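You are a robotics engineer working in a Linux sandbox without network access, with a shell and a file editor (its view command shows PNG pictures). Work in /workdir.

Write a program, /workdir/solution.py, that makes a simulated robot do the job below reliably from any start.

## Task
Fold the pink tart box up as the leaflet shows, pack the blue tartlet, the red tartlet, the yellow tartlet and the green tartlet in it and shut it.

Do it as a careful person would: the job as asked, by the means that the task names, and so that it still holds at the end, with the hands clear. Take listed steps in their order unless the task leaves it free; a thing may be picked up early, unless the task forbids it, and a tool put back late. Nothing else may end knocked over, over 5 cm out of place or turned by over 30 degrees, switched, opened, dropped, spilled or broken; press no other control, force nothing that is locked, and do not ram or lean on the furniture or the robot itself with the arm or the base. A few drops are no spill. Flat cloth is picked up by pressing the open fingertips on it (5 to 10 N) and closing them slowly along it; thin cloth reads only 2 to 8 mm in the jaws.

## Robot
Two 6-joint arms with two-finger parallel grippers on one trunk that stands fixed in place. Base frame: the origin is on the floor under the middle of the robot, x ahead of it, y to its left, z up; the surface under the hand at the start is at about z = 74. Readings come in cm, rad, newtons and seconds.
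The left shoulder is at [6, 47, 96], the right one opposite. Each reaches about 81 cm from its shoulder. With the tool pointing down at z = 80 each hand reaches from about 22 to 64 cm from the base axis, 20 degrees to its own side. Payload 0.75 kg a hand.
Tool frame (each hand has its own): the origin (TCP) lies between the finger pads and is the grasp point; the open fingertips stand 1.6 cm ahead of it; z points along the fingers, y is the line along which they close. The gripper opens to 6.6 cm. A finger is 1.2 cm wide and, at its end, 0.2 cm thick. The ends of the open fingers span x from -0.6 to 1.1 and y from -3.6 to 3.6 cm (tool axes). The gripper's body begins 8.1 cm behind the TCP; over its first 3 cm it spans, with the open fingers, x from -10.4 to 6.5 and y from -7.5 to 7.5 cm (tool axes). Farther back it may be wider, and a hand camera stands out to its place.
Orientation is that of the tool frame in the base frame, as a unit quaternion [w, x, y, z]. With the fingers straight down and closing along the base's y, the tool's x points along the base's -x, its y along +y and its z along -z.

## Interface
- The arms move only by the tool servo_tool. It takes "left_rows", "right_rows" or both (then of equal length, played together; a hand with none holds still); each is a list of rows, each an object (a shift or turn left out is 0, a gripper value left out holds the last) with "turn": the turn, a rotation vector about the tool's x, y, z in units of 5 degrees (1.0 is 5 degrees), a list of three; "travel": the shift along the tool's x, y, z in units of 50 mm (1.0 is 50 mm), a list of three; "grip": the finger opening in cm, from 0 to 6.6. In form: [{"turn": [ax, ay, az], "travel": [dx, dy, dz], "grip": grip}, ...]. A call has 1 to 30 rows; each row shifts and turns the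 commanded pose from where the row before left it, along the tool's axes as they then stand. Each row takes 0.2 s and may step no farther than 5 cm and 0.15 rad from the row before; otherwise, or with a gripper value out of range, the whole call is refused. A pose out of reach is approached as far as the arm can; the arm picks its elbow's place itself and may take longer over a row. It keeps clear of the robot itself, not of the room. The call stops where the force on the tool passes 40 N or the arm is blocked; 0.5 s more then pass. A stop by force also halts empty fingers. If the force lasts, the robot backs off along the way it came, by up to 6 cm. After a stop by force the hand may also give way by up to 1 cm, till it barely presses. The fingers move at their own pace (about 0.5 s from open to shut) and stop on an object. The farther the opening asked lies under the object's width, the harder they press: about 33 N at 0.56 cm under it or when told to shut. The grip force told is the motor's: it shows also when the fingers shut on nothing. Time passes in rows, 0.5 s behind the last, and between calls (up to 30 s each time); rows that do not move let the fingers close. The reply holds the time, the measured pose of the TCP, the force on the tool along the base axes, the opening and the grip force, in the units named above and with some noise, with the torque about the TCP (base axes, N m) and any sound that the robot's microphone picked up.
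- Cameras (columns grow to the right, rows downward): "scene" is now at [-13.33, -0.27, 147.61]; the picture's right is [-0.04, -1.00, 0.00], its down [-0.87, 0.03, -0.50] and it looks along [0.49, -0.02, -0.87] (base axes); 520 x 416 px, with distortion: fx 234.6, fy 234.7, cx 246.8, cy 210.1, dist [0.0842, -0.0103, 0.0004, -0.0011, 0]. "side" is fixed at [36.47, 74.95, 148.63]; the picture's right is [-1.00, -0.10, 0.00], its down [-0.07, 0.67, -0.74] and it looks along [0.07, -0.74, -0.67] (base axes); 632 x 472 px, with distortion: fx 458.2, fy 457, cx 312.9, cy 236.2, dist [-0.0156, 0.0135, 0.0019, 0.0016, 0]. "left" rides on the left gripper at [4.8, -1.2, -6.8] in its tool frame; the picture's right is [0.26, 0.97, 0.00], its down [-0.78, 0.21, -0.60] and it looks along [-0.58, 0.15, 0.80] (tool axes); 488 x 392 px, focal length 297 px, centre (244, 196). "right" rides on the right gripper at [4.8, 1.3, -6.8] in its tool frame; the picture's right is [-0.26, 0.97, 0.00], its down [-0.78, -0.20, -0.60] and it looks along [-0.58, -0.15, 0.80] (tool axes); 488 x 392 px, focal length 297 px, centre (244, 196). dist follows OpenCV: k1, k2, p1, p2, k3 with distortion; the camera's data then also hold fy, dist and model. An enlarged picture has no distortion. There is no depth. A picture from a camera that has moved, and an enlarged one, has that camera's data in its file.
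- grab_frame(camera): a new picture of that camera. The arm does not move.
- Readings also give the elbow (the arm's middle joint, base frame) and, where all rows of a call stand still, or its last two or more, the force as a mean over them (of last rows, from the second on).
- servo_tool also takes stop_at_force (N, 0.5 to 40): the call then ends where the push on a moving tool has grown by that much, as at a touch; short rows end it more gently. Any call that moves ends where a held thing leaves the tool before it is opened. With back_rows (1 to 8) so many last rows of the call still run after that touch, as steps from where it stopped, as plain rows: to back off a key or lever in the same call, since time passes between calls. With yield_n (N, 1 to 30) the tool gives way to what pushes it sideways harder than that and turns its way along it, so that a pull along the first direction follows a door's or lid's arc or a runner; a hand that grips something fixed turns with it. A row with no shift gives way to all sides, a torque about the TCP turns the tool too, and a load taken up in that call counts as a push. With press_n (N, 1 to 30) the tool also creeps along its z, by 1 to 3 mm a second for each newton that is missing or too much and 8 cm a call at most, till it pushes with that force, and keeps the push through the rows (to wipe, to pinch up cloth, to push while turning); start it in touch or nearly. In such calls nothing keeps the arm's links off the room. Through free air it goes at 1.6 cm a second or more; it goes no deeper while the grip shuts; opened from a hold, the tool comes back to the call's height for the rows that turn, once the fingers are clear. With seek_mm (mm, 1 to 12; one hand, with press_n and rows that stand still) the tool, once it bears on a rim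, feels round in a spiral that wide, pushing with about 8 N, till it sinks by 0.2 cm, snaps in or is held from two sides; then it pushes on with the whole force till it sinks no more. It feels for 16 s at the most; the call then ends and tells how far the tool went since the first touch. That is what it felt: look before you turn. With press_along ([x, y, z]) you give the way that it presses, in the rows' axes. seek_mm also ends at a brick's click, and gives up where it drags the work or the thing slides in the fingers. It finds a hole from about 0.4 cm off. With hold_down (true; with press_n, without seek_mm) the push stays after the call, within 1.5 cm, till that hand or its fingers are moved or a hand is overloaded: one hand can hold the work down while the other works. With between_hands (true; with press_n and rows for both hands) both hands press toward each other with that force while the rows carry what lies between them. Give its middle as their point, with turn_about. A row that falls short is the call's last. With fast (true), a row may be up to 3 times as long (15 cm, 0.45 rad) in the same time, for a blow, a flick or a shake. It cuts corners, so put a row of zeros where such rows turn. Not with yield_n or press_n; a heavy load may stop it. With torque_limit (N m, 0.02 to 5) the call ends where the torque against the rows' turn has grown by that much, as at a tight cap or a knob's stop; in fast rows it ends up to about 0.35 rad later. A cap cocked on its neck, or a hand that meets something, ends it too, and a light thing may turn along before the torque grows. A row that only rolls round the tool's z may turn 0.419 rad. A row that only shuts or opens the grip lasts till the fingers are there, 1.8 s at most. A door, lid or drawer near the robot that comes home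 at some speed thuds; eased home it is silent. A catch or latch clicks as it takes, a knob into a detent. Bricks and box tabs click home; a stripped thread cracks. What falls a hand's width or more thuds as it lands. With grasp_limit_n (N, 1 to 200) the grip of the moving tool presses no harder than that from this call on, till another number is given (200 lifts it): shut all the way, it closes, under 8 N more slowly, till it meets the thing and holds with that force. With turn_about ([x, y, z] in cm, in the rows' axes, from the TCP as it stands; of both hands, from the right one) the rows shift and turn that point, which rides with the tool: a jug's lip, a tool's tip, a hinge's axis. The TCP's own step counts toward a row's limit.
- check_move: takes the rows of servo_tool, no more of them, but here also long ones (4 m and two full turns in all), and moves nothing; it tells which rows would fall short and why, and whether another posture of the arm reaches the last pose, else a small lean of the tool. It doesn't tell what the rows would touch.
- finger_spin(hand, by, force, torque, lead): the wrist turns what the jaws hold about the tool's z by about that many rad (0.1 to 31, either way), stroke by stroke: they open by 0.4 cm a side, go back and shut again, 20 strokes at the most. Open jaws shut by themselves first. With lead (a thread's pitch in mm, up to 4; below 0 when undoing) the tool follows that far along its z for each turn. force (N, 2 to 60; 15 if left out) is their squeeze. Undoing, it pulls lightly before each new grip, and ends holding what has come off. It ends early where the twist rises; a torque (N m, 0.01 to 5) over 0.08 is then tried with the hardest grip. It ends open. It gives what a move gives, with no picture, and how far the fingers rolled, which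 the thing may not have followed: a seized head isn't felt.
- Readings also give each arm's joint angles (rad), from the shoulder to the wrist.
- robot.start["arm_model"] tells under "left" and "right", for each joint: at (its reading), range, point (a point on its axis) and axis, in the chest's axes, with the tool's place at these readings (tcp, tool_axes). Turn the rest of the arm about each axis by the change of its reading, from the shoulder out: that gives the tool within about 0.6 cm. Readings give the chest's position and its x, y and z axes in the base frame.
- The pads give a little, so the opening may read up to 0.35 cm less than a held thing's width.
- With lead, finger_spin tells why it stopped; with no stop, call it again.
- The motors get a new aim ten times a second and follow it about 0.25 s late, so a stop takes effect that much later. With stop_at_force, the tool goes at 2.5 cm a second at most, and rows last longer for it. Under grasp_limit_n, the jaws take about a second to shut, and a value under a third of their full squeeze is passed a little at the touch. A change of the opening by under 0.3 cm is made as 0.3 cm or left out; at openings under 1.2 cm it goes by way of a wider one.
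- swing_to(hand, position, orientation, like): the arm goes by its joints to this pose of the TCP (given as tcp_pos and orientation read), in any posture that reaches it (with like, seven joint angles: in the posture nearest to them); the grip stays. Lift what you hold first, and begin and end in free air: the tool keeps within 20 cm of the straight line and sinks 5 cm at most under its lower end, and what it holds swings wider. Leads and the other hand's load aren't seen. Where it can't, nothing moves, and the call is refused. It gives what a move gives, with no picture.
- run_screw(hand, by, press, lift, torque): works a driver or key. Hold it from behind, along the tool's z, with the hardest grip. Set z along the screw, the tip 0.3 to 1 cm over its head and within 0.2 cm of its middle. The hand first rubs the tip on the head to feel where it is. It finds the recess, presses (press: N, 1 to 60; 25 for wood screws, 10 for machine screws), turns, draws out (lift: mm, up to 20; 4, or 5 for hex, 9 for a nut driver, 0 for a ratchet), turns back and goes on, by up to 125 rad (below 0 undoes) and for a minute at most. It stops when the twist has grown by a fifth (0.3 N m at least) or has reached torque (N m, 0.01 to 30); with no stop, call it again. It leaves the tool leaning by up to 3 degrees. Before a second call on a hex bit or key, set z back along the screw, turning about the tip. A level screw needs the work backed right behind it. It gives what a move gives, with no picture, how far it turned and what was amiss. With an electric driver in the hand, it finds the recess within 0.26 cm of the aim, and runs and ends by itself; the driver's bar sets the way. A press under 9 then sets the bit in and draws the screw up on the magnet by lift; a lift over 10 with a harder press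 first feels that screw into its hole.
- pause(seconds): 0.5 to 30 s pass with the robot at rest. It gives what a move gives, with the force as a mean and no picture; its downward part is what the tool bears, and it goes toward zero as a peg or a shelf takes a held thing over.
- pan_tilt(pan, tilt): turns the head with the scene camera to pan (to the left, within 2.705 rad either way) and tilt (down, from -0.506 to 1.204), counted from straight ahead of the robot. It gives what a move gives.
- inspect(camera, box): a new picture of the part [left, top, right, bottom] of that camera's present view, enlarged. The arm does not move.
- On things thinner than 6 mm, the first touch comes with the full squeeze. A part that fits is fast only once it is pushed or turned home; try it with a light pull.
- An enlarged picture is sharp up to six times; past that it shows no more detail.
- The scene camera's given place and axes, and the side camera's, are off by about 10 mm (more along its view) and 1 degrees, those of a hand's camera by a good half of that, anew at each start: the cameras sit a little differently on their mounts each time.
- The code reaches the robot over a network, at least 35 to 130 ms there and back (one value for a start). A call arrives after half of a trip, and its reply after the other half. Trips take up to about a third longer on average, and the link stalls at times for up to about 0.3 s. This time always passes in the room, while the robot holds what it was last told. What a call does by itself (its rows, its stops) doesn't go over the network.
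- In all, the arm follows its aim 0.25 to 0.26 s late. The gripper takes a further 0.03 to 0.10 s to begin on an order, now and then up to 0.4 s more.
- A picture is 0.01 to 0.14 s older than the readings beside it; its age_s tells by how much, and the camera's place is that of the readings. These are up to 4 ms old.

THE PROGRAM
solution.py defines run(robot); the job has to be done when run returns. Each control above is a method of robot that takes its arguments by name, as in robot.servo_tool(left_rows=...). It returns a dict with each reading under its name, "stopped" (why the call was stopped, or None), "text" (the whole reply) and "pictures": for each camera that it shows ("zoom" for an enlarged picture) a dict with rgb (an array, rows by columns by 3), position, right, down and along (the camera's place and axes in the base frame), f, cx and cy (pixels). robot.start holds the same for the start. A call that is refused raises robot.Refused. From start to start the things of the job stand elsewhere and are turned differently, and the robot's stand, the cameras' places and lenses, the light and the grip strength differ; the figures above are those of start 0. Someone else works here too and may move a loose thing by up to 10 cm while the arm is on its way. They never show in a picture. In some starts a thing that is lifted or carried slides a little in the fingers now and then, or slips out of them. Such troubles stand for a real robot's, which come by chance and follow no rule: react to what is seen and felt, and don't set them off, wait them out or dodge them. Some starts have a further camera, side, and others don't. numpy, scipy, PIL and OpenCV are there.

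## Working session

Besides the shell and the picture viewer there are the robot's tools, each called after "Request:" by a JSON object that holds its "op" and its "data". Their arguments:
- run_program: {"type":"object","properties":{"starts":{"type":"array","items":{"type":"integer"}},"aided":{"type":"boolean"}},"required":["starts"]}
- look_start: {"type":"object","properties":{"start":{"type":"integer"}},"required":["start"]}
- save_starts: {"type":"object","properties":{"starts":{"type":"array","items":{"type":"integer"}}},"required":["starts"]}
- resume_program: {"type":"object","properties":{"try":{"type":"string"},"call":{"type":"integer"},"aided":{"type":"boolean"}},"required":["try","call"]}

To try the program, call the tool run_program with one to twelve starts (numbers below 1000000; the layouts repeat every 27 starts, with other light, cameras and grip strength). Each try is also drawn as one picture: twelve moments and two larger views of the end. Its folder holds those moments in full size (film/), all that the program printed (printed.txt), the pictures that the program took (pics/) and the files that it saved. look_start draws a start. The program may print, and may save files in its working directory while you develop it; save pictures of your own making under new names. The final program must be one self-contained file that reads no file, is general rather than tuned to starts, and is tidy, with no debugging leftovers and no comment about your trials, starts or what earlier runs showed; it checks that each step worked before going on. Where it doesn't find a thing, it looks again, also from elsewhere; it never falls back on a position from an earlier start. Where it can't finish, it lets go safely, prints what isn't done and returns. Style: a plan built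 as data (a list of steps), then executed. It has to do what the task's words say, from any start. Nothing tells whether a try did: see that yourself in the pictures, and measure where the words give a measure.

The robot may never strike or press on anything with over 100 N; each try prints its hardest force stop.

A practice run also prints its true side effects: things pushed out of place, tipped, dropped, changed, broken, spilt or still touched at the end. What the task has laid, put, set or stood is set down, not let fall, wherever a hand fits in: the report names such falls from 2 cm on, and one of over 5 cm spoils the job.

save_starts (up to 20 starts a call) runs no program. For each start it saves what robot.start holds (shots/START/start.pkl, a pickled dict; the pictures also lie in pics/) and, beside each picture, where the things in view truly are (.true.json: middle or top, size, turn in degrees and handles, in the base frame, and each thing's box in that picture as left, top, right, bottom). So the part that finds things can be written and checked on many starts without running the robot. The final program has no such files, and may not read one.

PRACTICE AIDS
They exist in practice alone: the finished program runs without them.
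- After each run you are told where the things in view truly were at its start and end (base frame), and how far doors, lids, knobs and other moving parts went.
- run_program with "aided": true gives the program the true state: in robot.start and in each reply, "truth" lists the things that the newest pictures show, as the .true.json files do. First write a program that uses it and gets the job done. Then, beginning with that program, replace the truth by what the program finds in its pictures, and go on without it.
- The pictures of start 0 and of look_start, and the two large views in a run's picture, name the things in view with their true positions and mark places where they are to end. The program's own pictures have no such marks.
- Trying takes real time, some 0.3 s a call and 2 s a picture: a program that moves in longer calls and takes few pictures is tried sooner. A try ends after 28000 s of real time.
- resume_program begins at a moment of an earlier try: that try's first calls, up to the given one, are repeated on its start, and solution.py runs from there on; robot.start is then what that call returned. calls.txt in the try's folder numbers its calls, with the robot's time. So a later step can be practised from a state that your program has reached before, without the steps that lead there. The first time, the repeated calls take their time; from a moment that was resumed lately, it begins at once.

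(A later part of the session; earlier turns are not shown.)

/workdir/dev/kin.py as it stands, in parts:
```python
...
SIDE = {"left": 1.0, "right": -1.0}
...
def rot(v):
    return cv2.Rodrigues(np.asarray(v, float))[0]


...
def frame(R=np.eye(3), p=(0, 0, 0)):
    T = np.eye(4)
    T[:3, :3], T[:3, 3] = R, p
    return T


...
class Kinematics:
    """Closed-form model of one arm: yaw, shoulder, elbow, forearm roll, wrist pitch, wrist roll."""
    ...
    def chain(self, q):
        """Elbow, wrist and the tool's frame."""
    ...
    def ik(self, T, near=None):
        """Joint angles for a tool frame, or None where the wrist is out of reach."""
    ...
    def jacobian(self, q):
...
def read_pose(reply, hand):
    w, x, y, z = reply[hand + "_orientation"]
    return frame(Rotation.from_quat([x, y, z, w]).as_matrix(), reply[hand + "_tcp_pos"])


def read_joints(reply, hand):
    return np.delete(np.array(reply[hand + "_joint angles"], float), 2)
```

Request:
{"op": "run_program", "data": {"starts": [25,52,79,106,133], "aided": true}}

```text
start 25: the program ran to its end; ended at 75 s after 43 calls; force stops 0; side effects: tartbox is still touched; picture: runs/014_start25/film.png
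truly, at the start (base frame, cm): pink tart box middle [37.1, -6.0, 74.1], turned 5.0 degrees; blue tartlet middle [40.7, 36.2, 75.4], turned -72.0 degrees; pink tart box inside top [37.1, -5.8, 74.3], turned 5.0 degrees; red tartlet middle [49.4, 30.6, 75.4], turned 43.0 degrees; yellow tartlet middle [31.8, -40.3, 75.4], turned 9.0 degrees; green tartlet middle [42.1, -41.3, 75.4], turned -137.0 degrees; pink tart box back wall middle [36.1, 5.0, 74.1], turned to -0.0 degrees (shut 90.0, open 0.0); pink tart box lid middle [35.2, 15.5, 74.1], turned to 0.0 degrees (shut 90.0, open 0.0); pink tart box left back ear middle [25.2, 3.8, 74.1], turned to 0.0 degrees (shut 90.0, open 0.0); pink tart box right back ear middle [47.1, 5.7, 74.1], turned to 0.0 degrees (shut 90.0, open 0.0); pink tart box left lid wing middle [25.3, 15.0, 74.1], turned to 0.0 degrees (shut 90.0, open 0.0); pink tart box right lid wing middle [45.1, 16.7, 74.1], turned to 0.0 degrees (shut 90.0, open 0.0); pink tart box left side middle [26.1, -6.9, 74.1], turned to -0.0 degrees (shut 90.0, open 0.0); pink tart box left front ear middle [27.1, -17.6, 74.1], turned to -0.0 degrees (shut 90.0, open 0.0); pink tart box front wall middle [38.0, -17.0, 74.1], turned to -0.0 degrees (shut 90.0, open 0.0); pink tart box wall top middle [38.3, -20.1, 74.1], turned to -0.0 degrees (shut 90.0, open 0.0)
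truly, at the end (base frame, cm): pink tart box middle [36.6, -6.2, 74.1], turned 3.0 degrees; blue tartlet middle [40.7, 36.2, 75.4], turned -72.0 degrees; pink tart box inside top [36.6, -6.1, 74.3], turned 3.0 degrees; red tartlet middle [49.4, 30.6, 75.4], turned 43.0 degrees; yellow tartlet middle [31.8, -40.3, 75.4], turned 9.0 degrees; green tartlet middle [42.1, -41.3, 75.4], turned -137.0 degrees; pink tart box right side middle [47.6, -5.7, 74.2], turned to 0.0 degrees (shut 90.0, open 0.0); pink tart box left side middle [25.6, -6.8, 74.2], turned to 0.1 degrees (shut 90.0, open 0.0); pink tart box back wall middle [36.0, 4.8, 74.1], turned to 0.1 degrees (shut 90.0, open 0.0); pink tart box right front ear middle [48.1, -16.4, 74.2], turned to 0.1 degrees (shut 90.0, open 0.0); pink tart box left back ear middle [25.0, 3.9, 74.2], turned to 0.1 degrees (shut 90.0, open 0.0); pink tart box right back ear middle [47.0, 5.1, 74.2], turned to 0.2 degrees (shut 90.0, open 0.0); pink tart box front wall middle [37.1, -17.3, 74.2], turned to 0.5 degrees (shut 90.0, open 0.0); pink tart box left front ear middle [26.1, -17.5, 74.2], turned to 0.0 degrees (shut 90.0, open 0.0); pink tart box wall top middle [37.3, -20.4, 74.2], turned to -0.0 degrees (shut 90.0, open 0.0); pink tart box inner wall middle [37.5, -23.6, 74.2], turned to -0.0 degrees (shut 90.0, open 0.0)
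truly, parts that move: pink tart box back wall turns from 90 (shut) to 0 (open) degrees: -0 at the start, -0 to 0.1 on the way, 0.1 at the end; pink tart box lid turns from 90 (shut) to 0 (open) degrees: 0 at the start, -0.1 to 0 on the way, -0.1 at the end; pink tart box left back ear turns from 90 (shut) to 0 (open) degrees: 0 at the start, 0 to 0.1 on the way, 0.1 at the end; pink tart box right back ear turns from 90 (shut) to 0 (open) degrees: 0 at the start, 0 to 0.2 on the way, 0.2 at the end; pink tart box left lid wing turns from 90 (shut) to 0 (open) degrees: 0 at the start, 0 to 0 on the way, 0 at the end; pink tart box right lid wing turns from 90 (shut) to 0 (open) degrees: 0 at the start, 0 to 0 on the way, 0 at the end; pink tart box left side turns from 90 (shut) to 0 (open) degrees: -0 at the start, -0 to 0.1 on the way, 0.1 at the end; pink tart box left front ear turns from 90 (shut) to 0 (open) degrees: -0 at the start, -0 to -0 on the way, 0 at the end
l 166 172; r 134 145; l 145 150; r 157 157; l 103 105; r 90 99; l 152 160; r 121 122; l 88 88; r 86 86; calibrated 0.24672770027587965
#21 l aim [-4.   1.   0.9] is [-4.   1.2  0.7] F [-0. -4. 20.] [37.1, -6.0, 74.1] 5.0 t0 | 
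#21 r aim [15.2 -1.   0.4] is [15.3 -1.   0.3] F [-3. -2.  2.] [37.1, -6.0, 74.1] 5.0 t0 | 
#23 r aim [13.9 -1.   0.4] is [11.1  1.6  0.5] F [ 8.  2. -0.] [36.5, -6.3, 74.1] 3.0 t0 | fw=1
#24 r aim [13.8 -1.   1.3] is [10.3  1.6  0.5] F [10.  6. -3.] [36.5, -6.3, 74.1] 3.0 t0 | fw=1
#25 r aim [13.5 -1.   2.3] is [10.6  0.8  0.9] F [11.  6. -6.] [36.5, -6.3, 74.1] 3.0 t0 | fw=1
#26 r aim [12.  -1.   3.6] is [10.5 -0.1  2.6] F [11.  5. -4.] [36.5, -6.3, 74.1] 3.0 t0 | fw=1
#27 r aim [10.3 -1.   4.9] is [ 9.9 -0.8  4.6] F [10.  6. -3.] [36.5, -6.3, 74.1] 3.0 t0 | fw=1
#30 a92 aim [ 8.  -1.   4.6] is [ 7.8 -1.   4.3] F [ 9.  5. -3.] [36.5, -6.3, 74.1] 3.0 t0 | fw=1
#31 a60 aim [10.3 -1.   4. ] is [10.2 -1.   4.1] F [-8. -5.  2.] [36.5, -6.3, 74.1] 3.0 t0 | fw=1
#32 a30 aim [11.8 -1.   2.5] is [11.7 -0.9  2.6] F [-9. -4.  2.] [36.5, -6.3, 74.1] 3.0 t0 | fw=1
#33 a120 aim [ 6.1 -1.   4. ] is [ 5.9 -0.9  3.8] F [ 8.  3. -4.] [36.5, -6.3, 74.1] 3.0 t0 | fw=1
#34 a80 aim [ 8.9 -1.   4.5] is [ 8.8 -0.9  4.7] F [-8. -4.  1.] [36.6, -6.3, 74.1] 3.0 t0 | fw=1
#35 a50 aim [10.9 -1.   3.6] is [10.7 -0.9  3.8] F [-10.  -4.   2.] [36.6, -6.3, 74.1] 3.0 t0 | fw=1
#37 a155 aim [ 4.4 -1.   2.1] is [ 4.1 -1.   2.2] F [3. 0. 2.] [36.6, -6.3, 74.1] 3.0 t0 | fw=1
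#38 a110 aim [ 6.7 -1.   4.3] is [ 6.6 -0.9  4.5] F [-8. -4.  2.] [36.6, -6.3, 74.1] 3.0 t0 | fw=1
#39 a80 aim [ 8.9 -1.   4.5] is [ 8.8 -1.   4.6] F [-9. -4.  1.] [36.6, -6.2, 74.1] 3.0 t0 | fw=1
#40 a50 aim [10.9 -1.   3.6] is [10.7 -0.9  3.7] F [-10.  -4.   1.] [36.6, -6.2, 74.1] 3.0 t0 | fw=1
#43 wait aim [ 7.6 -1.3  3.9] is [ 7.6 -1.2  4.1] F [-5. -2.  2.] [36.6, -6.2, 74.1] 3.0 t0 |

start 52: the program ran to its end; ended at 69 s after 40 calls; force stops 0; side effects: none; picture: runs/014_start52/film.png
truly, at the start (base frame, cm): pink tart box middle [37.1, -6.0, 74.1], turned 5.0 degrees; blue tartlet middle [40.7, 36.2, 75.4], turned -72.0 degrees; pink tart box inside top [37.1, -5.8, 74.3], turned 5.0 degrees; red tartlet middle [49.4, 30.6, 75.4], turned 43.0 degrees; yellow tartlet middle [31.8, -40.3, 75.4], turned 9.0 degrees; green tartlet middle [42.1, -41.3, 75.4], turned -137.0 degrees; pink tart box inner wall middle [38.6, -23.3, 74.1], turned to -0.0 degrees (shut 90.0, open 0.0); pink tart box wall top middle [38.3, -20.1, 74.1], turned to -0.0 degrees (shut 90.0, open 0.0); pink tart box back wall middle [36.1, 5.0, 74.1], turned to -0.0 degrees (shut 90.0, open 0.0); pink tart box front wall middle [38.0, -17.0, 74.1], turned to -0.0 degrees (shut 90.0, open 0.0); pink tart box lid middle [35.2, 15.5, 74.1], turned to 0.0 degrees (shut 90.0, open 0.0); pink tart box right front ear middle [49.0, -15.7, 74.1], turned to -0.0 degrees (shut 90.0, open 0.0); pink tart box left back ear middle [25.2, 3.8, 74.1], turned to 0.0 degrees (shut 90.0, open 0.0); pink tart box left lid wing middle [25.3, 15.0, 74.1], turned to 0.0 degrees (shut 90.0, open 0.0); pink tart box right back ear middle [47.1, 5.7, 74.1], turned to 0.0 degrees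 (shut 90.0, open 0.0); pink tart box right lid wing middle [45.1, 16.7, 74.1], turned to 0.0 degrees (shut 90.0, open 0.0)
truly, at the end (base frame, cm): pink tart box middle [37.1, -6.0, 74.1], turned 5.0 degrees; blue tartlet middle [40.7, 36.2, 75.4], turned -72.0 degrees; pink tart box inside top [37.1, -5.8, 74.3], turned 5.0 degrees; red tartlet middle [49.4, 30.6, 75.4], turned 43.0 degrees; yellow tartlet middle [31.8, -40.3, 75.4], turned 9.0 degrees; green tartlet middle [42.1, -41.3, 75.4], turned -137.0 degrees; pink tart box left side middle [26.1, -6.9, 74.1], turned to -0.0 degrees (shut 90.0, open 0.0); pink tart box right side middle [48.1, -5.0, 74.1], turned to -0.0 degrees (shut 90.0, open 0.0); pink tart box left front ear middle [27.1, -17.6, 74.1], turned to -0.0 degrees (shut 90.0, open 0.0); pink tart box back wall middle [36.1, 5.0, 74.1], turned to -0.0 degrees (shut 90.0, open 0.0); pink tart box right back ear middle [47.1, 5.7, 74.1], turned to 0.0 degrees (shut 90.0, open 0.0); pink tart box front wall middle [38.0, -17.0, 74.1], turned to -0.0 degrees (shut 90.0, open 0.0); pink tart box left back ear middle [25.2, 3.8, 74.1], turned to 0.0 degrees (shut 90.0, open 0.0); pink tart box right front ear middle [49.0, -15.7, 74.1], turned to -0.0 degrees (shut 90.0, open 0.0); pink tart box wall top middle [38.3, -20.1, 74.1], turned to -0.0 degrees (shut 90.0, open 0.0); pink tart box inner wall middle [38.6, -23.3, 74.1], turned to -0.0 degrees (shut 90.0, open 0.0)
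truly, parts that move: pink tart box inner wall turns from 90 (shut) to 0 (open) degrees: -0 at the start, -0 to -0 on the way, -0 at the end; pink tart box wall top turns from 90 (shut) to 0 (open) degrees: -0 at the start, -0 to -0 on the way, -0 at the end; pink tart box back wall turns from 90 (shut) to 0 (open) degrees: -0 at the start, -0 to -0 on the way, -0 at the end; pink tart box front wall turns from 90 (shut) to 0 (open) degrees: -0 at the start, -0 to -0 on the way, -0 at the end; pink tart box lid turns from 90 (shut) to 0 (open) degrees: 0 at the start, 0 to 0 on the way, 0 at the end; pink tart box right front ear turns from 90 (shut) to 0 (open) degrees: -0 at the start, -0 to -0 on the way, -0 at the end; pink tart box left back ear turns from 90 (shut) to 0 (open) degrees: 0 at the start, 0 to 0 on the way, 0 at the end; pink tart box left lid wing turns from 90 (shut) to 0 (open) degrees: 0 at the start, 0 to 0 on the way, 0 at the end
 1: the arm would meet the robot's body; short by 1.5 cm and 0.017 rad)"]
stopped: None
#18 l aim [4.2 1.  1.9] is [4.2 1.  1.9] F [-3.  6.  5.] [37.1, -6.0, 74.1] 5.0 t0 | 
#18 r aim [-14.7  -1.1   3.7] is [-14.7  -1.1   3.7] F [4. 1. 5.] [37.1, -6.0, 74.1] 5.0 t0 | 
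   #19 servo_tool ["right hand out of reach, approached as far as the arm can: row 1 (row 1: the arm would meet the robot's body; short by 1.2 cm and 0.0 rad)"]
stopped: None
#20 r aim [-14.7  -1.1   3.7] is [-14.7  -1.1   3.7] F [4. 1. 7.] [37.1, -6.0, 74.1] 5.0 t0 | 
   #21 servo_tool ["right hand out of reach, approached as far as the arm can: row 1 (row 1: the arm would meet the robot's body; short by 0.7 cm and 0.0 rad)"]
stopped: None
#21 r aim [-14.7  -1.1   3.7] is [-14.7  -1.1   3.7] F [4. 1. 5.] [37.1, -6.0, 74.1] 5.0 t0 | 
   #22 servo_tool ["right hand out of reach, approached as far as the arm can: row 1 (row 1: the arm would meet the robot's body; short by 0.7 cm and 0.0 rad)"]
stopped: None
#22 r aim [-14.7  -1.2   3.7] is [-14.7  -1.2   3.7] F [4. 1. 6.] [37.1, -6.0, 74.1] 5.0 t0 | 
   #23 servo_tool ["right hand out of reach, approached as far as the arm can: row 1 (row 1: the arm would meet the robot's body; short by 0.6 cm and 0.0 rad)"]
stopped: None
#23 r aim [-14.7  -1.2   3.6] is [-14.7  -1.2   3.6] F [4. 1. 7.] [37.1, -6.0, 74.1] 5.0 t0 | 
#24 r aim [-10.3  -1.    4.7] is [-11.1  -1.4   3.8] F [-4. -6.  2.] [37.1, -6.0, 74.1] 5.0 t0 | 
#27 a92 aim [-8.  -1.   4.4] is [-9.  -1.4  3.5] F [-4. -6.  2.] [37.1, -6.0, 74.1] 5.0 t0 | 
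#28 a60 aim [-10.3  -1.    3.8] is [-11.1  -1.3   2.9] F [ 3.  7. -3.] [37.1, -6.0, 74.1] 5.0 t0 | 
#29 a30 aim [-11.8  -1.    2.3] is [-12.4  -1.3   1.7] F [3. 1. 5.] [37.1, -6.0, 74.1] 5.0 t0 | 
#30 a120 aim [-6.1 -1.   3.8] is [-6.9 -1.3  2.9] F [-5. -5.  3.] [37.1, -6.0, 74.1] 5.0 t0 | 
#31 a80 aim [-8.9 -1.   4.3] is [-9.7 -1.4  3.4] F [ 5.  6. -4.] [37.1, -6.0, 74.1] 5.0 t0 | 
#32 a50 aim [-10.9  -1.    3.4] is [-11.7  -1.3   2.6] F [1. 2. 2.] [37.1, -6.0, 74.1] 5.0 t0 | 
#34 a155 aim [-4.4 -1.   1.9] is [-5.3 -1.3  0.9] F [-5. -4.  2.] [37.1, -6.0, 74.1] 5.0 t0 | 
#35 a110 aim [-6.7 -1.   4.1] is [-7.6 -1.3  3.1] F [ 4.  6. -4.] [37.1, -6.0, 74.1] 5.0 t0 | 
#36 a80 aim [-8.9 -1.   4.3] is [-9.7 -1.3  3.3] F [ 5.  6. -4.] [37.1, -6.0, 74.1] 5.0 t0 | 
#37 a50 aim [-10.9  -1.    3.4] is [-11.7  -1.3   2.5] F [1. 1. 2.] [37.1, -6.0, 74.1] 5.0 t0 | 
#40 wait aim [-7.8 -1.4  4.6] is [-8.8 -1.8  3.5] F [-1. -0.  2.] [37.1, -6.0, 74.1] 5.0 t0 |

start 79: the program ran to its end; ended at 75 s after 43 calls; force stops 0; side effects: tartbox is still touched; tartbox inner is still touched; picture: runs/014_start79/film.png
truly, at the start (base frame, cm): pink tart box middle [37.1, -6.0, 74.1], turned 5.0 degrees; blue tartlet middle [40.7, 36.2, 75.4], turned -72.0 degrees; pink tart box inside top [37.1, -5.8, 74.3], turned 5.0 degrees; red tartlet middle [49.4, 30.6, 75.4], turned 43.0 degrees; yellow tartlet middle [31.8, -40.3, 75.4], turned 9.0 degrees; green tartlet middle [42.1, -41.3, 75.4], turned -137.0 degrees; pink tart box inner wall middle [38.6, -23.3, 74.1], turned to -0.0 degrees (shut 90.0, open 0.0); pink tart box wall top middle [38.3, -20.1, 74.1], turned to -0.0 degrees (shut 90.0, open 0.0); pink tart box front wall middle [38.0, -17.0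, 74.1], turned to -0.0 degrees (shut 90.0, open 0.0); pink tart box right front ear middle [49.0, -15.7, 74.1], turned to -0.0 degrees (shut 90.0, open 0.0); pink tart box left front ear middle [27.1, -17.6, 74.1], turned to -0.0 degrees (shut 90.0, open 0.0); pink tart box right side middle [48.1, -5.0, 74.1], turned to -0.0 degrees (shut 90.0, open 0.0); pink tart box left back ear middle [25.2, 3.8, 74.1], turned to 0.0 degrees (shut 90.0, open 0.0); pink tart box left side middle [26.1, -6.9, 74.1], turned to -0.0 degrees (shut 90.0, open 0.0); pink tart box left lid wing middle [25.3, 15.0, 74.1], turned to 0.0 degrees (shut 90.0, open 0.0); pink tart box back wall middle [36.1, 5.0, 74.1], turned to -0.0 degrees (shut 90.0, open 0.0)
truly, at the end (base frame, cm): pink tart box middle [37.3, -5.6, 74.1], turned 6.0 degrees; blue tartlet middle [40.7, 36.2, 75.4], turned -72.0 degrees; pink tart box inside top [37.3, -5.4, 74.3], turned 6.0 degrees; red tartlet middle [49.4, 30.6, 75.4], turned 43.0 degrees; yellow tartlet middle [31.8, -40.3, 75.4], turned 9.0 degrees; green tartlet middle [42.1, -41.3, 75.4], turned -137.0 degrees; pink tart box inner wall middle [38.9, -22.0, 76.2], turned to 49.3 degrees (shut 90.0, open 0.0); pink tart box back wall middle [36.2, 5.4, 74.1], turned to 0.1 degrees (shut 90.0, open 0.0); pink tart box wall top middle [38.7, -19.7, 74.1], turned to -2.3 degrees (shut 90.0, open 0.0); pink tart box front wall middle [38.4, -16.6, 74.2], turned to 0.0 degrees (shut 90.0, open 0.0); pink tart box left side middle [26.3, -6.6, 74.2], turned to 0.1 degrees (shut 90.0, open 0.0); pink tart box right side middle [48.3, -4.5, 74.2], turned to 0.1 degrees (shut 90.0, open 0.0); pink tart box left back ear middle [25.3, 4.1, 74.2], turned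 to 0.1 degrees (shut 90.0, open 0.0); pink tart box right back ear middle [47.2, 6.2, 74.2], turned to 0.1 degrees (shut 90.0, open 0.0); pink tart box right front ear middle [49.3, -15.2, 74.2], turned to -0.0 degrees (shut 90.0, open 0.0); pink tart box left front ear middle [27.4, -17.4, 74.2], turned to -0.0 degrees (shut 90.0, open 0.0)
truly, parts that move: pink tart box inner wall turns from 90 (shut) to 0 (open) degrees: -0 at the start, -0 to 143.5 on the way, 49.3 at the end; pink tart box wall top turns from 90 (shut) to 0 (open) degrees: -0 at the start, -2.3 to 13.8 on the way, -2.3 at the end; pink tart box front wall turns from 90 (shut) to 0 (open) degrees: -0 at the start, -0.2 to -0 on the way, 0 at the end; pink tart box right front ear turns from 90 (shut) to 0 (open) degrees: -0 at the start, -0 to -0 on the way, -0 at the end; pink tart box left front ear turns from 90 (shut) to 0 (open) degrees: -0 at the start, -0 to -0 on the way, -0 at the end; pink tart box right side turns from 90 (shut) to 0 (open) degrees: -0 at the start, -0 to 0.1 on the way, 0.1 at the end; pink tart box left back ear turns from 90 (shut) to 0 (open) degrees: 0 at the start, 0 to 0.1 on the way, 0.1 at the end; pink tart box left side turns from 90 (shut) to 0 (open) degrees: -0 at the start, -0 to 0.1 on the way, 0.1 at the end
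l 171 178; r 138 154; l 152 158; r 150 152; l 112 116; r 99 106; l 147 155; r 119 123; l 86 90; r 83 90; calibrated 0.26180595337974566
#21 l aim [0.  3.  0.9] is [-0.1  2.9  0.8] F [ 0. -1. 20.] [37.1, -6.0, 74.1] 5.0 t0 | 
#21 r aim [  0.  -21.2   0.2] is [  0.1 -21.1  -0. ] F [-2. -1.  3.] [37.1, -6.0, 74.1] 5.0 t0 | 
#23 r aim [  0.  -19.9   0.1] is [  0.  -20.   -0.1] F [ -3. -28.   6.] [37.1, -5.9, 74.1] 5.0 t0 | 
#24 r aim [ -0.  -19.8   1.1] is [ -0.1 -19.8   1.1] F [  8. -21.  -3.] [37.1, -5.8, 74.1] 4.0 t0 | iw=6 wt=6
#25 r aim [  0.  -19.6   2. ] is [ -0.1 -19.6   1.9] F [  7. -14.  -1.] [37.1, -5.8, 74.1] 4.0 t0 | iw=10 wt=10
#26 r aim [ -0.  -18.1   3.1] is [ -0.  -19.1   2.9] F [ -8. -18.   3.] [37.1, -5.8, 74.1] 5.0 t0 | iw=18 wt=14
#27 r aim [  0.  -16.5   4.3] is [  0.2 -17.    4.9] F [ -7. -10.   6.] [37.2, -5.7, 74.1] 5.0 t0 | iw=52 wt=10
#30 a92 aim [  0.  -14.4   3.9] is [  0.3 -14.1   5.5] F [-8. -4. 12.] [37.2, -5.7, 74.1] 5.0 t0 | iw=92 wt=1
#31 a60 aim [  0.  -16.4   3.4] is [  0.4 -16.4   5. ] F [-8. -9. 27.] [37.2, -5.7, 74.1] 5.0 t0 | iw=70 wt=-1
#32 a30 aim [ -0.  -17.8   2. ] is [  0.4 -19.3   2.2] F [ -1. -19.  12.] [37.2, -5.7, 74.1] 5.0 t0 | iw=28 wt=-2
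#33 a120 aim [ -0.  -12.6   3.4] is [  0.6 -11.8   4.9] F [-5.  2. 15.] [37.3, -5.6, 74.1] 6.0 t0 | iw=116 wt=1
#34 a80 aim [  0.  -15.2   3.9] is [  0.6 -14.9   5.4] F [ 2. -1. 17.] [37.3, -5.6, 74.1] 6.0 t0 | iw=85 wt=-1
#35 a50 aim [  0.  -17.    3.1] is [  0.6 -17.6   4.3] F [ -7. -16.  22.] [37.3, -5.6, 74.1] 6.0 t0 | iw=55 wt=-2
#37 a155 aim [  0.  -11.1   1.8] is [ 0.5 -9.8  3.3] F [-1.  9. 12.] [37.3, -5.6, 74.1] 6.0 t0 | iw=144 wt=1
#38 a110 aim [ -0.  -13.2   3.7] is [  0.6 -12.6   5.2] F [6. 6. 7.] [37.3, -5.6, 74.1] 6.0 t0 | iw=108
#39 a80 aim [  0.  -15.2   3.9] is [  0.6 -15.    5.4] F [ 2. -0. 14.] [37.3, -5.6, 74.1] 6.0 t0 | iw=84 wt=-1
#40 a50 aim [ -0.  -17.    3.1] is [  0.6 -17.5   4.4] F [ -6. -15.  25.] [37.3, -5.6, 74.1] 6.0 t0 | iw=58 wt=-2
#43 wait aim [ -0.  -14.6   5.4] is [  0.6 -15.7   6.2] F [ -2. -16.  19.] [37.3, -5.6, 74.1] 6.0 t0 | iw=49 wt=-2

start 106: the program ran to its end; ended at 73 s after 43 calls; force stops 0; side effects: tartbox is still touched; picture: runs/014_start106/film.png
truly, at the start (base frame, cm): pink tart box middle [37.1, -6.0, 74.1], turned 5.0 degrees; blue tartlet middle [40.7, 36.2, 75.4], turned -72.0 degrees; pink tart box inside top [37.1, -5.8, 74.3], turned 5.0 degrees; red tartlet middle [49.4, 30.6, 75.4], turned 43.0 degrees; yellow tartlet middle [31.8, -40.3, 75.4], turned 9.0 degrees; green tartlet middle [42.1, -41.3, 75.4], turned -137.0 degrees; pink tart box back wall middle [36.1, 5.0, 74.1], turned to -0.0 degrees (shut 90.0, open 0.0); pink tart box lid middle [35.2, 15.5, 74.1], turned to 0.0 degrees (shut 90.0, open 0.0); pink tart box left back ear middle [25.2, 3.8, 74.1], turned to 0.0 degrees (shut 90.0, open 0.0); pink tart box left lid wing middle [25.3, 15.0, 74.1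], turned to 0.0 degrees (shut 90.0, open 0.0); pink tart box right back ear middle [47.1, 5.7, 74.1], turned to 0.0 degrees (shut 90.0, open 0.0); pink tart box right lid wing middle [45.1, 16.7, 74.1], turned to 0.0 degrees (shut 90.0, open 0.0); pink tart box left side middle [26.1, -6.9, 74.1], turned to -0.0 degrees (shut 90.0, open 0.0); pink tart box lid flap middle [34.3, 25.5, 74.1], turned to 0.0 degrees (shut 90.0, open 0.0); pink tart box wall top middle [38.3, -20.1, 74.1], turned to -0.0 degrees (shut 90.0, open 0.0); pink tart box inner wall middle [38.6, -23.3, 74.1], turned to -0.0 degrees (shut 90.0, open 0.0)
truly, at the end (base frame, cm): pink tart box middle [37.0, -5.9, 74.1], turned 5.0 degrees; blue tartlet middle [40.7, 36.2, 75.4], turned -72.0 degrees; pink tart box inside top [37.0, -5.7, 74.3], turned 5.0 degrees; red tartlet middle [49.4, 30.6, 75.4], turned 43.0 degrees; yellow tartlet middle [31.8, -40.3, 75.4], turned 9.0 degrees; green tartlet middle [42.1, -41.3, 75.4], turned -137.0 degrees; pink tart box right side middle [48.0, -4.9, 74.2], turned to 0.0 degrees (shut 90.0, open 0.0); pink tart box left side middle [26.1, -6.9, 74.2], turned to 0.1 degrees (shut 90.0, open 0.0); pink tart box back wall middle [36.0, 5.1, 74.1], turned to 0.1 degrees (shut 90.0, open 0.0); pink tart box right front ear middle [49.0, -15.6, 74.2], turned to 0.0 degrees (shut 90.0, open 0.0); pink tart box left back ear middle [25.1, 3.8, 74.2], turned to 0.1 degrees (shut 90.0, open 0.0); pink tart box front wall middle [38.0, -16.9, 74.2], turned to 0.0 degrees (shut 90.0, open 0.0); pink tart box left front ear middle [27.1, -17.6, 74.2], turned to 0.0 degrees (shut 90.0, open 0.0); pink tart box right back ear middle [47.0, 5.8, 74.2], turned to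 0.1 degrees (shut 90.0, open 0.0); pink tart box wall top middle [38.3, -20.1, 74.2], turned to -0.0 degrees (shut 90.0, open 0.0); pink tart box inner wall middle [38.6, -23.2, 74.2], turned to -0.0 degrees (shut 90.0, open 0.0)
truly, parts that move: pink tart box back wall turns from 90 (shut) to 0 (open) degrees: -0 at the start, -0 to 0.1 on the way, 0.1 at the end; pink tart box lid turns from 90 (shut) to 0 (open) degrees: 0 at the start, 0 to 0 on the way, -0 at the end; pink tart box left back ear turns from 90 (shut) to 0 (open) degrees: 0 at the start, 0 to 0.1 on the way, 0.1 at the end; pink tart box left lid wing turns from 90 (shut) to 0 (open) degrees: 0 at the start, 0 to 0 on the way, 0 at the end; pink tart box right back ear turns from 90 (shut) to 0 (open) degrees: 0 at the start, 0 to 0.1 on the way, 0.1 at the end; pink tart box right lid wing turns from 90 (shut) to 0 (open) degrees: 0 at the start, 0 to 0 on the way, 0 at the end; pink tart box left side turns from 90 (shut) to 0 (open) degrees: -0 at the start, -0 to 0.1 on the way, 0.1 at the end; pink tart box lid flap turns from 90 (shut) to 0 (open) degrees: 0 at the start, 0 to 0 on the way, 0 at the end
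l 161 166; r 136 150; l 140 147; r 165 165; l 99 100; r 91 100; l 154 160; r 120 121; l 86 89; r 84 90; calibrated 0.2671779384435434
#21 l aim [-4.   1.   0.9] is [-3.9  1.1  0.7] F [ 0. -1. 20.] [37.1, -6.0, 74.1] 5.0 t0 | 
#21 r aim [15.2 -1.   0.4] is [15.6 -0.8  1.1] F [4. 2. 2.] [37.1, -6.0, 74.1] 5.0 t0 | 
#23 r aim [13.9 -1.   0.4] is [10.3  1.9  0.5] F [ 7.  4. -2.] [37.0, -5.9, 74.1] 5.0 t0 | 
#24 r aim [13.8 -1.   1.3] is [10.2  1.4  0.7] F [12.  7. -5.] [37.0, -5.9, 74.1] 5.0 t0 | 
#25 r aim [13.5 -1.   2.3] is [10.5  0.9  1.6] F [11.  5. -6.] [37.0, -5.9, 74.1] 5.0 t0 | 
#26 r aim [12.  -1.   3.6] is [10.6 -0.2  3.2] F [12.  6. -4.] [37.0, -5.9, 74.1] 5.0 t0 | 
#27 r aim [10.3 -1.   4.9] is [ 9.8 -0.9  5.1] F [11.  5. -4.] [37.0, -5.9, 74.1] 5.0 t0 | 
#30 a92 aim [ 8.  -1.   4.6] is [ 7.7 -1.   4.7] F [10.  5. -3.] [37.0, -5.9, 74.1] 5.0 t0 | 
#31 a60 aim [10.3 -1.   4. ] is [10.1 -1.1  4.8] F [-9. -3.  1.] [37.0, -5.9, 74.1] 5.0 t0 | 
#32 a30 aim [11.8 -1.   2.5] is [11.8 -1.1  3.3] F [-11.  -4.   2.] [37.0, -5.9, 74.1] 5.0 t0 | 
#33 a120 aim [ 6.1 -1.   4. ] is [ 5.9 -1.2  4.3] F [ 9.  4. -4.] [37.0, -5.9, 74.1] 5.0 t0 | 
#34 a80 aim [ 8.9 -1.   4.5] is [ 8.7 -1.   5.3] F [-10.  -4.   0.] [37.0, -5.9, 74.1] 5.0 t0 | 
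#35 a50 aim [10.9 -1.   3.6] is [10.8 -0.9  4.4] F [-10.  -4.   2.] [37.0, -5.9, 74.1] 5.0 t0 | 
#37 a155 aim [ 4.4 -1.   2.1] is [ 4.2 -1.2  2.9] F [ 2. -0.  2.] [37.0, -5.9, 74.1] 5.0 t0 | 
#38 a110 aim [ 6.7 -1.   4.3] is [ 6.6 -1.2  5. ] F [-9. -4.  2.] [37.0, -5.9, 74.1] 5.0 t0 | 
#39 a80 aim [ 8.9 -1.   4.5] is [ 8.8 -1.2  5.1] F [-9. -3.  2.] [37.0, -5.9, 74.1] 5.0 t0 | 
#40 a50 aim [10.9 -1.   3.6] is [10.9 -1.1  4.3] F [-11.  -5.   1.] [37.0, -5.9, 74.1] 5.0 t0 | 
#43 wait aim [ 7.7 -1.5  4.2] is [ 7.8 -1.7  4.8] F [-5. -2.  1.] [37.0, -5.9, 74.1] 5.0 t0 |

start 133: the program ran to its end; ended at 40 s after 25 calls; force stops 0; side effects: none; picture: runs/014_start133/film.png
truly, at the start (base frame, cm): pink tart box middle [37.1, -6.0, 74.1], turned 5.0 degrees; blue tartlet middle [40.7, 36.2, 75.4], turned -72.0 degrees; pink tart box inside top [37.1, -5.8, 74.3], turned 5.0 degrees; red tartlet middle [49.4, 30.6, 75.4], turned 43.0 degrees; yellow tartlet middle [31.8, -40.3, 75.4], turned 9.0 degrees; green tartlet middle [42.1, -41.3, 75.4], turned -137.0 degrees; pink tart box back wall middle [36.1, 5.0, 74.1], turned to -0.0 degrees (shut 90.0, open 0.0); pink tart box lid middle [35.2, 15.5, 74.1], turned to 0.0 degrees (shut 90.0, open 0.0); pink tart box wall top middle [38.3, -20.1, 74.1], turned to -0.0 degrees (shut 90.0, open 0.0); pink tart box front wall middle [38.0, -17.0, 74.1], turned to -0.0 degrees (shut 90.0, open 0.0); pink tart box left lid wing middle [25.3, 15.0, 74.1], turned to 0.0 degrees (shut 90.0, open 0.0); pink tart box left back ear middle [25.2, 3.8, 74.1], turned to 0.0 degrees (shut 90.0, open 0.0); pink tart box inner wall middle [38.6, -23.3, 74.1], turned to -0.0 degrees (shut 90.0, open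 0.0); pink tart box right lid wing middle [45.1, 16.7, 74.1], turned to 0.0 degrees (shut 90.0, open 0.0); pink tart box left front ear middle [27.1, -17.6, 74.1], turned to -0.0 degrees (shut 90.0, open 0.0); pink tart box right back ear middle [47.1, 5.7, 74.1], turned to 0.0 degrees (shut 90.0, open 0.0)
truly, at the end (base frame, cm): pink tart box middle [37.1, -6.0, 74.1], turned 5.0 degrees; blue tartlet middle [40.7, 36.2, 75.4], turned -72.0 degrees; pink tart box inside top [37.1, -5.8, 74.3], turned 5.0 degrees; red tartlet middle [49.4, 30.6, 75.4], turned 43.0 degrees; yellow tartlet middle [31.8, -40.3, 75.4], turned 9.0 degrees; green tartlet middle [42.1, -41.3, 75.4], turned -137.0 degrees; pink tart box left side middle [26.1, -6.9, 74.1], turned to -0.0 degrees (shut 90.0, open 0.0); pink tart box right side middle [48.1, -5.0, 74.1], turned to -0.0 degrees (shut 90.0, open 0.0); pink tart box left front ear middle [27.1, -17.6, 74.1], turned to -0.0 degrees (shut 90.0, open 0.0); pink tart box right back ear middle [47.1, 5.7, 74.1], turned to 0.0 degrees (shut 90.0, open 0.0); pink tart box back wall middle [36.1, 5.0, 74.1], turned to -0.0 degrees (shut 90.0, open 0.0); pink tart box front wall middle [38.0, -17.0, 74.1], turned to -0.0 degrees (shut 90.0, open 0.0); pink tart box wall top middle [38.3, -20.1, 74.1], turned to -0.0 degrees (shut 90.0, open 0.0); pink tart box left back ear middle [25.2, 3.8, 74.1], turned to 0.0 degrees (shut 90.0, open 0.0); pink tart box right front ear middle [49.0, -15.7, 74.1], turned to -0.0 degrees (shut 90.0, open 0.0); pink tart box inner wall middle [38.6, -23.3, 74.1], turned to -0.0 degrees (shut 90.0, open 0.0)
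truly, parts that move: pink tart box back wall turns from 90 (shut) to 0 (open) degrees: -0 at the start, -0 to -0 on the way, -0 at the end; pink tart box lid turns from 90 (shut) to 0 (open) degrees: 0 at the start, 0 to 0 on the way, 0 at the end; pink tart box wall top turns from 90 (shut) to 0 (open) degrees: -0 at the start, -0 to -0 on the way, -0 at the end; pink tart box front wall turns from 90 (shut) to 0 (open) degrees: -0 at the start, -0 to -0 on the way, -0 at the end; pink tart box left lid wing turns from 90 (shut) to 0 (open) degrees: 0 at the start, 0 to 0 on the way, 0 at the end; pink tart box left back ear turns from 90 (shut) to 0 (open) degrees: 0 at the start, 0 to 0 on the way, 0 at the end; pink tart box inner wall turns from 90 (shut) to 0 (open) degrees: -0 at the start, -0 to -0 on the way, -0 at the end; pink tart box right lid wing turns from 90 (shut) to 0 (open) degrees: 0 at the start, 0 to 0 on the way, 0 at the end
l 170 176; r 130 147; l 146 151; r 155 156; l 109 110; r 93 100; l 150 156; r 122 126; l 90 91; r 80 86; calibrated 0.2570039482403143
   #17 servo_tool ["right hand out of reach, approached as far as the arm can: row 3 (row 3: the arm would meet the robot's body; short by 0.8 cm and 0.0 rad)"]
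stopped: None
   #18 servo_tool ["right hand out of reach, approached as far as the arm can: row 1 (row 1: the arm would meet the robot's body; short by 1.7 cm and 0.017 rad)"]
stopped: None
#18 l aim [15.3  1.   1.6] is [15.3  1.   1.6] F [-8.  7.  4.] [37.1, -6.0, 74.1] 5.0 t0 | 
#19 r aim [-14.7  -1.1   3.7] is [-14.7  -1.1   3.7] F [2. 0. 7.] [37.1, -6.0, 74.1] 5.0 t0 | 
   #20 servo_tool ["right hand out of reach, approached as far as the arm can: row 1 (row 1: the arm would meet the robot's body; short by 0.8 cm and 0.0 rad)"]
stopped: None
#20 l aim [14.9  0.7  1.4] is [14.9  0.7  1.4] F [ 7. -6. -2.] [37.1, -6.0, 74.1] 5.0 t0 | 
#20 r aim [-14.7  -1.1   3.7] is [-14.7  -1.1   3.7] F [ 3. -0.  7.] [37.1, -6.0, 74.1] 5.0 t0 | 
   #21 servo_tool ["right hand out of reach, approached as far as the arm can: row 1 (row 1: the arm would meet the robot's body; short by 0.7 cm and 0.0 rad)"]
stopped: None
#21 l aim [14.   0.2  1.2] is [14.   0.2  1.2] F [10. -8. -6.] [37.1, -6.0, 74.1] 5.0 t0 | 
#21 r aim [-14.7  -1.2   3.6] is [-14.7  -1.2   3.6] F [ 2. -0.  7.] [37.1, -6.0, 74.1] 5.0 t0 | 
   #22 servo_tool ["right hand out of reach, approached as far as the arm can: row 1 (row 1: the arm would meet the robot's body; short by 0.5 cm and 0.0 rad)"]
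stopped: None
#22 l aim [13.8  0.   2.4] is [13.8  0.   2.4] F [11. -9. -5.] [37.1, -6.0, 74.1] 5.0 t0 | 
#22 r aim [-14.7  -1.2   3.6] is [-14.7  -1.2   3.6] F [ 2. -1.  7.] [37.1, -6.0, 74.1] 5.0 t0 | 
#23 l aim [10.3  1.   5. ] is [10.5  0.9  6.1] F [ 8. -7. -4.] [37.1, -6.0, 74.1] 5.0 t0 | 
#23 r aim [-10.3  -1.    4.7] is [-11.   -1.2   3.8] F [-4. -5.  2.] [37.1, -6.0, 74.1] 5.0 t0 | 
#24 l aim [8.2 1.  5.4] is [8.3 0.8 6.6] F [ 7. -8. -4.] [37.1, -6.0, 74.1] 5.0 t0 | 
#24 r aim [-8.2 -1.   5.2] is [-8.8 -1.3  4.4] F [-4. -6.  1.] [37.1, -6.0, 74.1] 5.0 t0 | 
#25 end aim [-5.1 -1.4  6.4] is [-5.8 -1.6  5.6] F [-4. -6.  1.] [37.1, -6.0, 74.1] 5.0 t0 |
```

```bash
cd /workdir; cat > dev/slackfit.py <<'E'
import sys,glob,pickle; sys.path.insert(0,'/workdir/dev')
from kin import *
np.set_printoptions(precision=2,suppress=True,linewidth=200)
K={h:Kinematics(h) for h in SIDE}
def samples(run,start):
    L=pickle.load(open(run+'/spy.pkl','rb')); cmd={h:read_pose(start,h) for h in SIDE}; q={h:K[h].ik(cmd[h],read_joints(start,h)) for h in SIDE}; out=[]
    for i,(n,kw,r) in enumerate(L):
        if n!='servo_tool': continue
        if r['stopped'] or 'out of reach' in r['text']: break
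        for h in SIDE:
            rows=kw.get(h+'_rows')
            if not rows: continue
            cs=[]
            for row in rows:
                cmd[h]=cmd[h]@frame(rot(np.radians(np.array(row['turn'])*5)),np.array(row['travel'])*5); cs.append(K[h].ik(cmd[h],q[h]))
            qa=K[h].ik(read_pose(r,h),read_joints(r,h))
            if qa is None or any(c is None for c in cs): continue
            out.append(dict(run=run,i=i+1,h=h,cs=np.array(cs),q0=q[h],q=qa,F=np.array(r[h+'_wrist_force']),M=np.array(r[h+'_moment']))); q[h]=qa
    return out
if __name__=='__main__':
  for run in sorted(glob.glob('/workdir/runs/014_*'))+sorted(glob.glob('/workdir/runs/012_*')):
    n=run.split('start')[1]; S=samples(run,pickle.load(open(f'/workdir/shots/{n}/start.pkl','rb')))
    print(run)
    for s in S:
        if s['h']=='right' and ((n in('25','106') and '014' in run and (s['i']<21 or s['i']>27)) ):
            e=(s['cs'][-1]-s['q'])*1e3; el,w,T=K['right'].chain(s['q']); r=np.hypot(*(w-K['right'].shoulder)[:2])
            tau=K['right'].jacobian(s['q']).T@np.r_[s['F']/100,s['M']]
            print(s['i'],'r%.0f'%r,'dq',((s['q']-s['q0'])*1e3).round(0),'e',e.round(0),'tau',tau.round(1))
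E
python3 dev/slackfit.py | head -44
```

```text
/workdir/runs/014_start106
1 r44 dq [ 219.  182.  126.    1. -319. -782.] e [ 2. 13.  5.  4. -5. -8.] tau [-0.1 -1.6 -1.7 -0.1 -0.3 -0. ]
4 r38 dq [ -219.   -21.   385.   520.  -744. -1644.] e [ -1. -22.   9.   9.  -9.  -6.] tau [ 0.3  0.8 -1.9  0.3 -1.   0. ]
7 r35 dq [ 350. -158.   98. -597.  193. 2801.] e [  4. -22.   8.   4.   4.   2.] tau [ 0.1  0.3 -1.8  0.1 -1.3  0.1]
10 r46 dq [ -299.   298.  -504.   179.   336. -2792.] e [ -2.  11. -11.   3.   8.  -4.] tau [ 0.3  1.   3.2 -0.1  1.7 -0.1]
13 r39 dq [ 198. -197.  316.  -49. -120. 3007.] e [ -1. -26.  14.   9. -10.  -0.] tau [ 0.1 -0.3 -2.8  0.1 -1.6  0. ]
16 r57 dq [ -479.   806. -1007.   776.   408. -2751.] e [-3.  5.  2.  5.  1. -7.] tau [ 2.6  0.2  2.2 -0.1  2.5  0. ]
17 r58 dq [  1.  72. -20.   9. -35. -35.] e [ -4.  -0.  11.   7. -13. -12.] tau [ 2.4  1.9  3.4 -0.6  3.1  0. ]
18 r58 dq [-1.  4.  1.  6. -6. -8.] e [ -4. -37.  26.   4. -12. -12.] tau [-1.7 -0.7 -2.8  0.4 -2.8  0. ]
19 r57 dq [-0. -5. 12. -7.  4. -2.] e [ -4. -48.  32.   4.  -6. -11.] tau [-1.8  0.5 -1.9  0.1 -2.8 -0. ]
20 r57 dq [ -0. -14.   4.   3.   0.   3.] e [ -3. -47.  34.   9. -16. -13.] tau [-2.   0.1 -2.4  0.1 -2.9  0. ]
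28 r52 dq [ -0.  -0.  22.  13. -20. -21.] e [-1.  2.  1. -2.  0.  5.] tau [-0.5 -0.6 -0.3  0.   0.  -0. ]
29 r51 dq [ 16. -50.  95.  13. -32. -22.] e [  1. -40.  22.  10. -15.  -8.] tau [-1.4  0.1 -2.3  0.5 -1.8  0. ]
31 r52 dq [ -20.   54. -115.  -24.   41.   29.] e [ -4.  12. -10.   0.   4.   4.] tau [ 1.6  0.4  2.2 -0.4  1.6 -0. ]
32 r54 dq [ -12.   82. -110.  -14.   25.   17.] e [-4.  9. -4.  3.  3. -0.] tau [ 1.6  0.5  2.5 -0.5  2.  -0. ]
33 r49 dq [  48. -181.  335.   75. -125.  -94.] e [  4. -33.  13.   5.  -8.  -5.] tau [-1.8  0.7 -2.1  0.3 -1.9  0. ]
34 r51 dq [ -22.   54. -149.  -45.   73.   60.] e [-6.  8. -4. -2.  2.  1.] tau [ 1.8  1.   2.8 -0.6  1.7  0. ]
35 r53 dq [ -17.   77. -122.  -18.   40.   29.] e [-5.  7. -3. -4.  2. -2.] tau [ 1.6  0.5  2.5 -0.5  1.9 -0. ]
36 r47 dq [  56. -139.  350.  104. -168. -154.] e [  3.   8.  12.   9. -11.  -5.] tau [-0.9 -0.9 -0.8  0.2 -0.2  0.1]
38 r49 dq [ -23.    8. -107.  -59.   72.   80.] e [-3.  9. -8.  2.  5.  3.] tau [ 1.7  0.1  2.3 -0.4  1.7 -0. ]
39 r51 dq [ -19.   53. -116.  -31.   50.   45.] e [-3.  9. -9.  2.  8.  1.] tau [ 1.8  0.1  2.2 -0.3  1.7  0. ]
40 r53 dq [ -18.   81. -129.  -19.   49.   27.] e [-2.  4.  0.  1. -0. -0.] tau [ 1.4  0.8  2.9 -0.6  2.   0. ]
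/workdir/runs/014_start133
/workdir/runs/014_start25
1 r44 dq [  44.  134.  137.   -7. -276. -956.] e [  1.   5.  11.   2. -11.  -8.] tau [-0.  -0.7 -0.7  0.  -0.   0. ]
4 r38 dq [ -216.   -30.   390.   538.  -746. -1650.] e [ -0. -21.  10.  -1. -17.   1.] tau [-0.1  0.4 -2.1  0.2 -1.  -0. ]
7 r35 dq [ 351. -160.   99. -608.  185. 2814.] e [  3. -18.   8.   3.   4.   4.] tau [-0.1 -0.1 -2.6 -0.  -1.6  0. ]
10 r46 dq [ -300.   302.  -504.   181.   341. -2800.] e [ -1.  12. -11.  -1.   5.  -2.] tau [ 0.6  0.5  2.8  0.   1.7 -0. ]
13 r39 dq [ 193. -199.  320.  -46. -123. 3003.] e [  3. -24.  12.   3. -10.   5.] tau [ 0.1  0.1 -2.5  0.  -1.5 -0. ]
16 r55 dq [ -463.   712.  -813.   791.   234. -2801.] e [ -4.  11. -12.   2.   3.  -8.] tau [ 1.7  1.1  3.1 -0.6  2.3  0. ]
17 r55 dq [ -2.  72. -19.  16. -35. -43.] e [ -2.   7.  -2.   7. -13. -11.] tau [ 2.5  0.5  2.7 -0.3  2.7 -0. ]
18 r55 dq [ -0.  -0.   1.   9.  -7. -12.] e [ -1. -25.  12.   0. -10.  -7.] tau [-1.2  0.5 -1.2  0.1 -1.5  0. ]
19 r55 dq [ 3. -2. 12. -0. -2. -3.] e [  2. -29.   4.  -7.   2.   1.] tau [-2.  -0.2 -2.4  0.4 -2.3  0.1]
20 r55 dq [ -2.   0. -10.  -7.  11.  10.] e [ -2. -32.  -2.  -7.  -4.  -2.] tau [ 0.8  1.7  1.5 -0.3  0.5  0. ]
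28 r51 dq [  0.  -2.  18.  16. -21. -26.] e [-1.  4.  9. -6. -5.  4.] tau [ 0.4 -0.7 -0.3  0.2  0.2  0. ]
29 r49 dq [ 17. -53. 102.  20. -41. -20.] e [  0. -30.  11.   6.  -7. -11.] tau [-1.1  0.3 -2.4  0.5 -1.7 -0. ]
31 r51 dq [ -22.   61. -113.  -27.   42.   28.] e [ -5.  10. -10.  -7.   5.  -0.] tau [ 0.6  0.3  2.4 -0.6  1.5  0. ]
32 r52 dq [-12.  75. -95. -14.  20.  15.] e [-5.  8. -7. -4.  5. -9.] tau [ 1.3  0.4  2.4 -0.5  1.6 -0. ]
33 r47 dq [  51. -164.  295.   86. -103. -100.] e [  3. -36.  18.   2. -15.  -3.] tau [-1.7  0.8 -1.8  0.2 -1.6 -0. ]
34 r50 dq [ -25.   44. -132.  -60.   60.   69.] e [-5.  8. -4. -1.  2. -3.] tau [ 0.9  0.6  2.4 -0.6  1.4  0. ]
35 r51 dq [ -17.   67. -101.  -20.   33.   22.] e [ -6.  11. -11.  -4.   4.  -2.] tau [ 1.7  0.6  2.6 -0.5  1.7  0. ]
36 r45 dq [  62. -119.  320.  144. -159. -169.] e [ 1.  9.  3. -1. -4. -1.] tau [-0.9 -1.2 -1.4  0.3 -0.3 -0. ]
38 r48 dq [ -25.    1. -107.  -79.   77.  100.] e [-4. 11. -9. -7.  2. -1.] tau [ 1.1  0.3  2.4 -0.5  1.4 -0. ]
39 r49 dq [ -20.   47. -101.  -36.   42.   43.] e [ -5.  12. -15. -11.   9.   1.] tau [ 1.5  0.7  2.7 -0.6  1.6  0. ]
```

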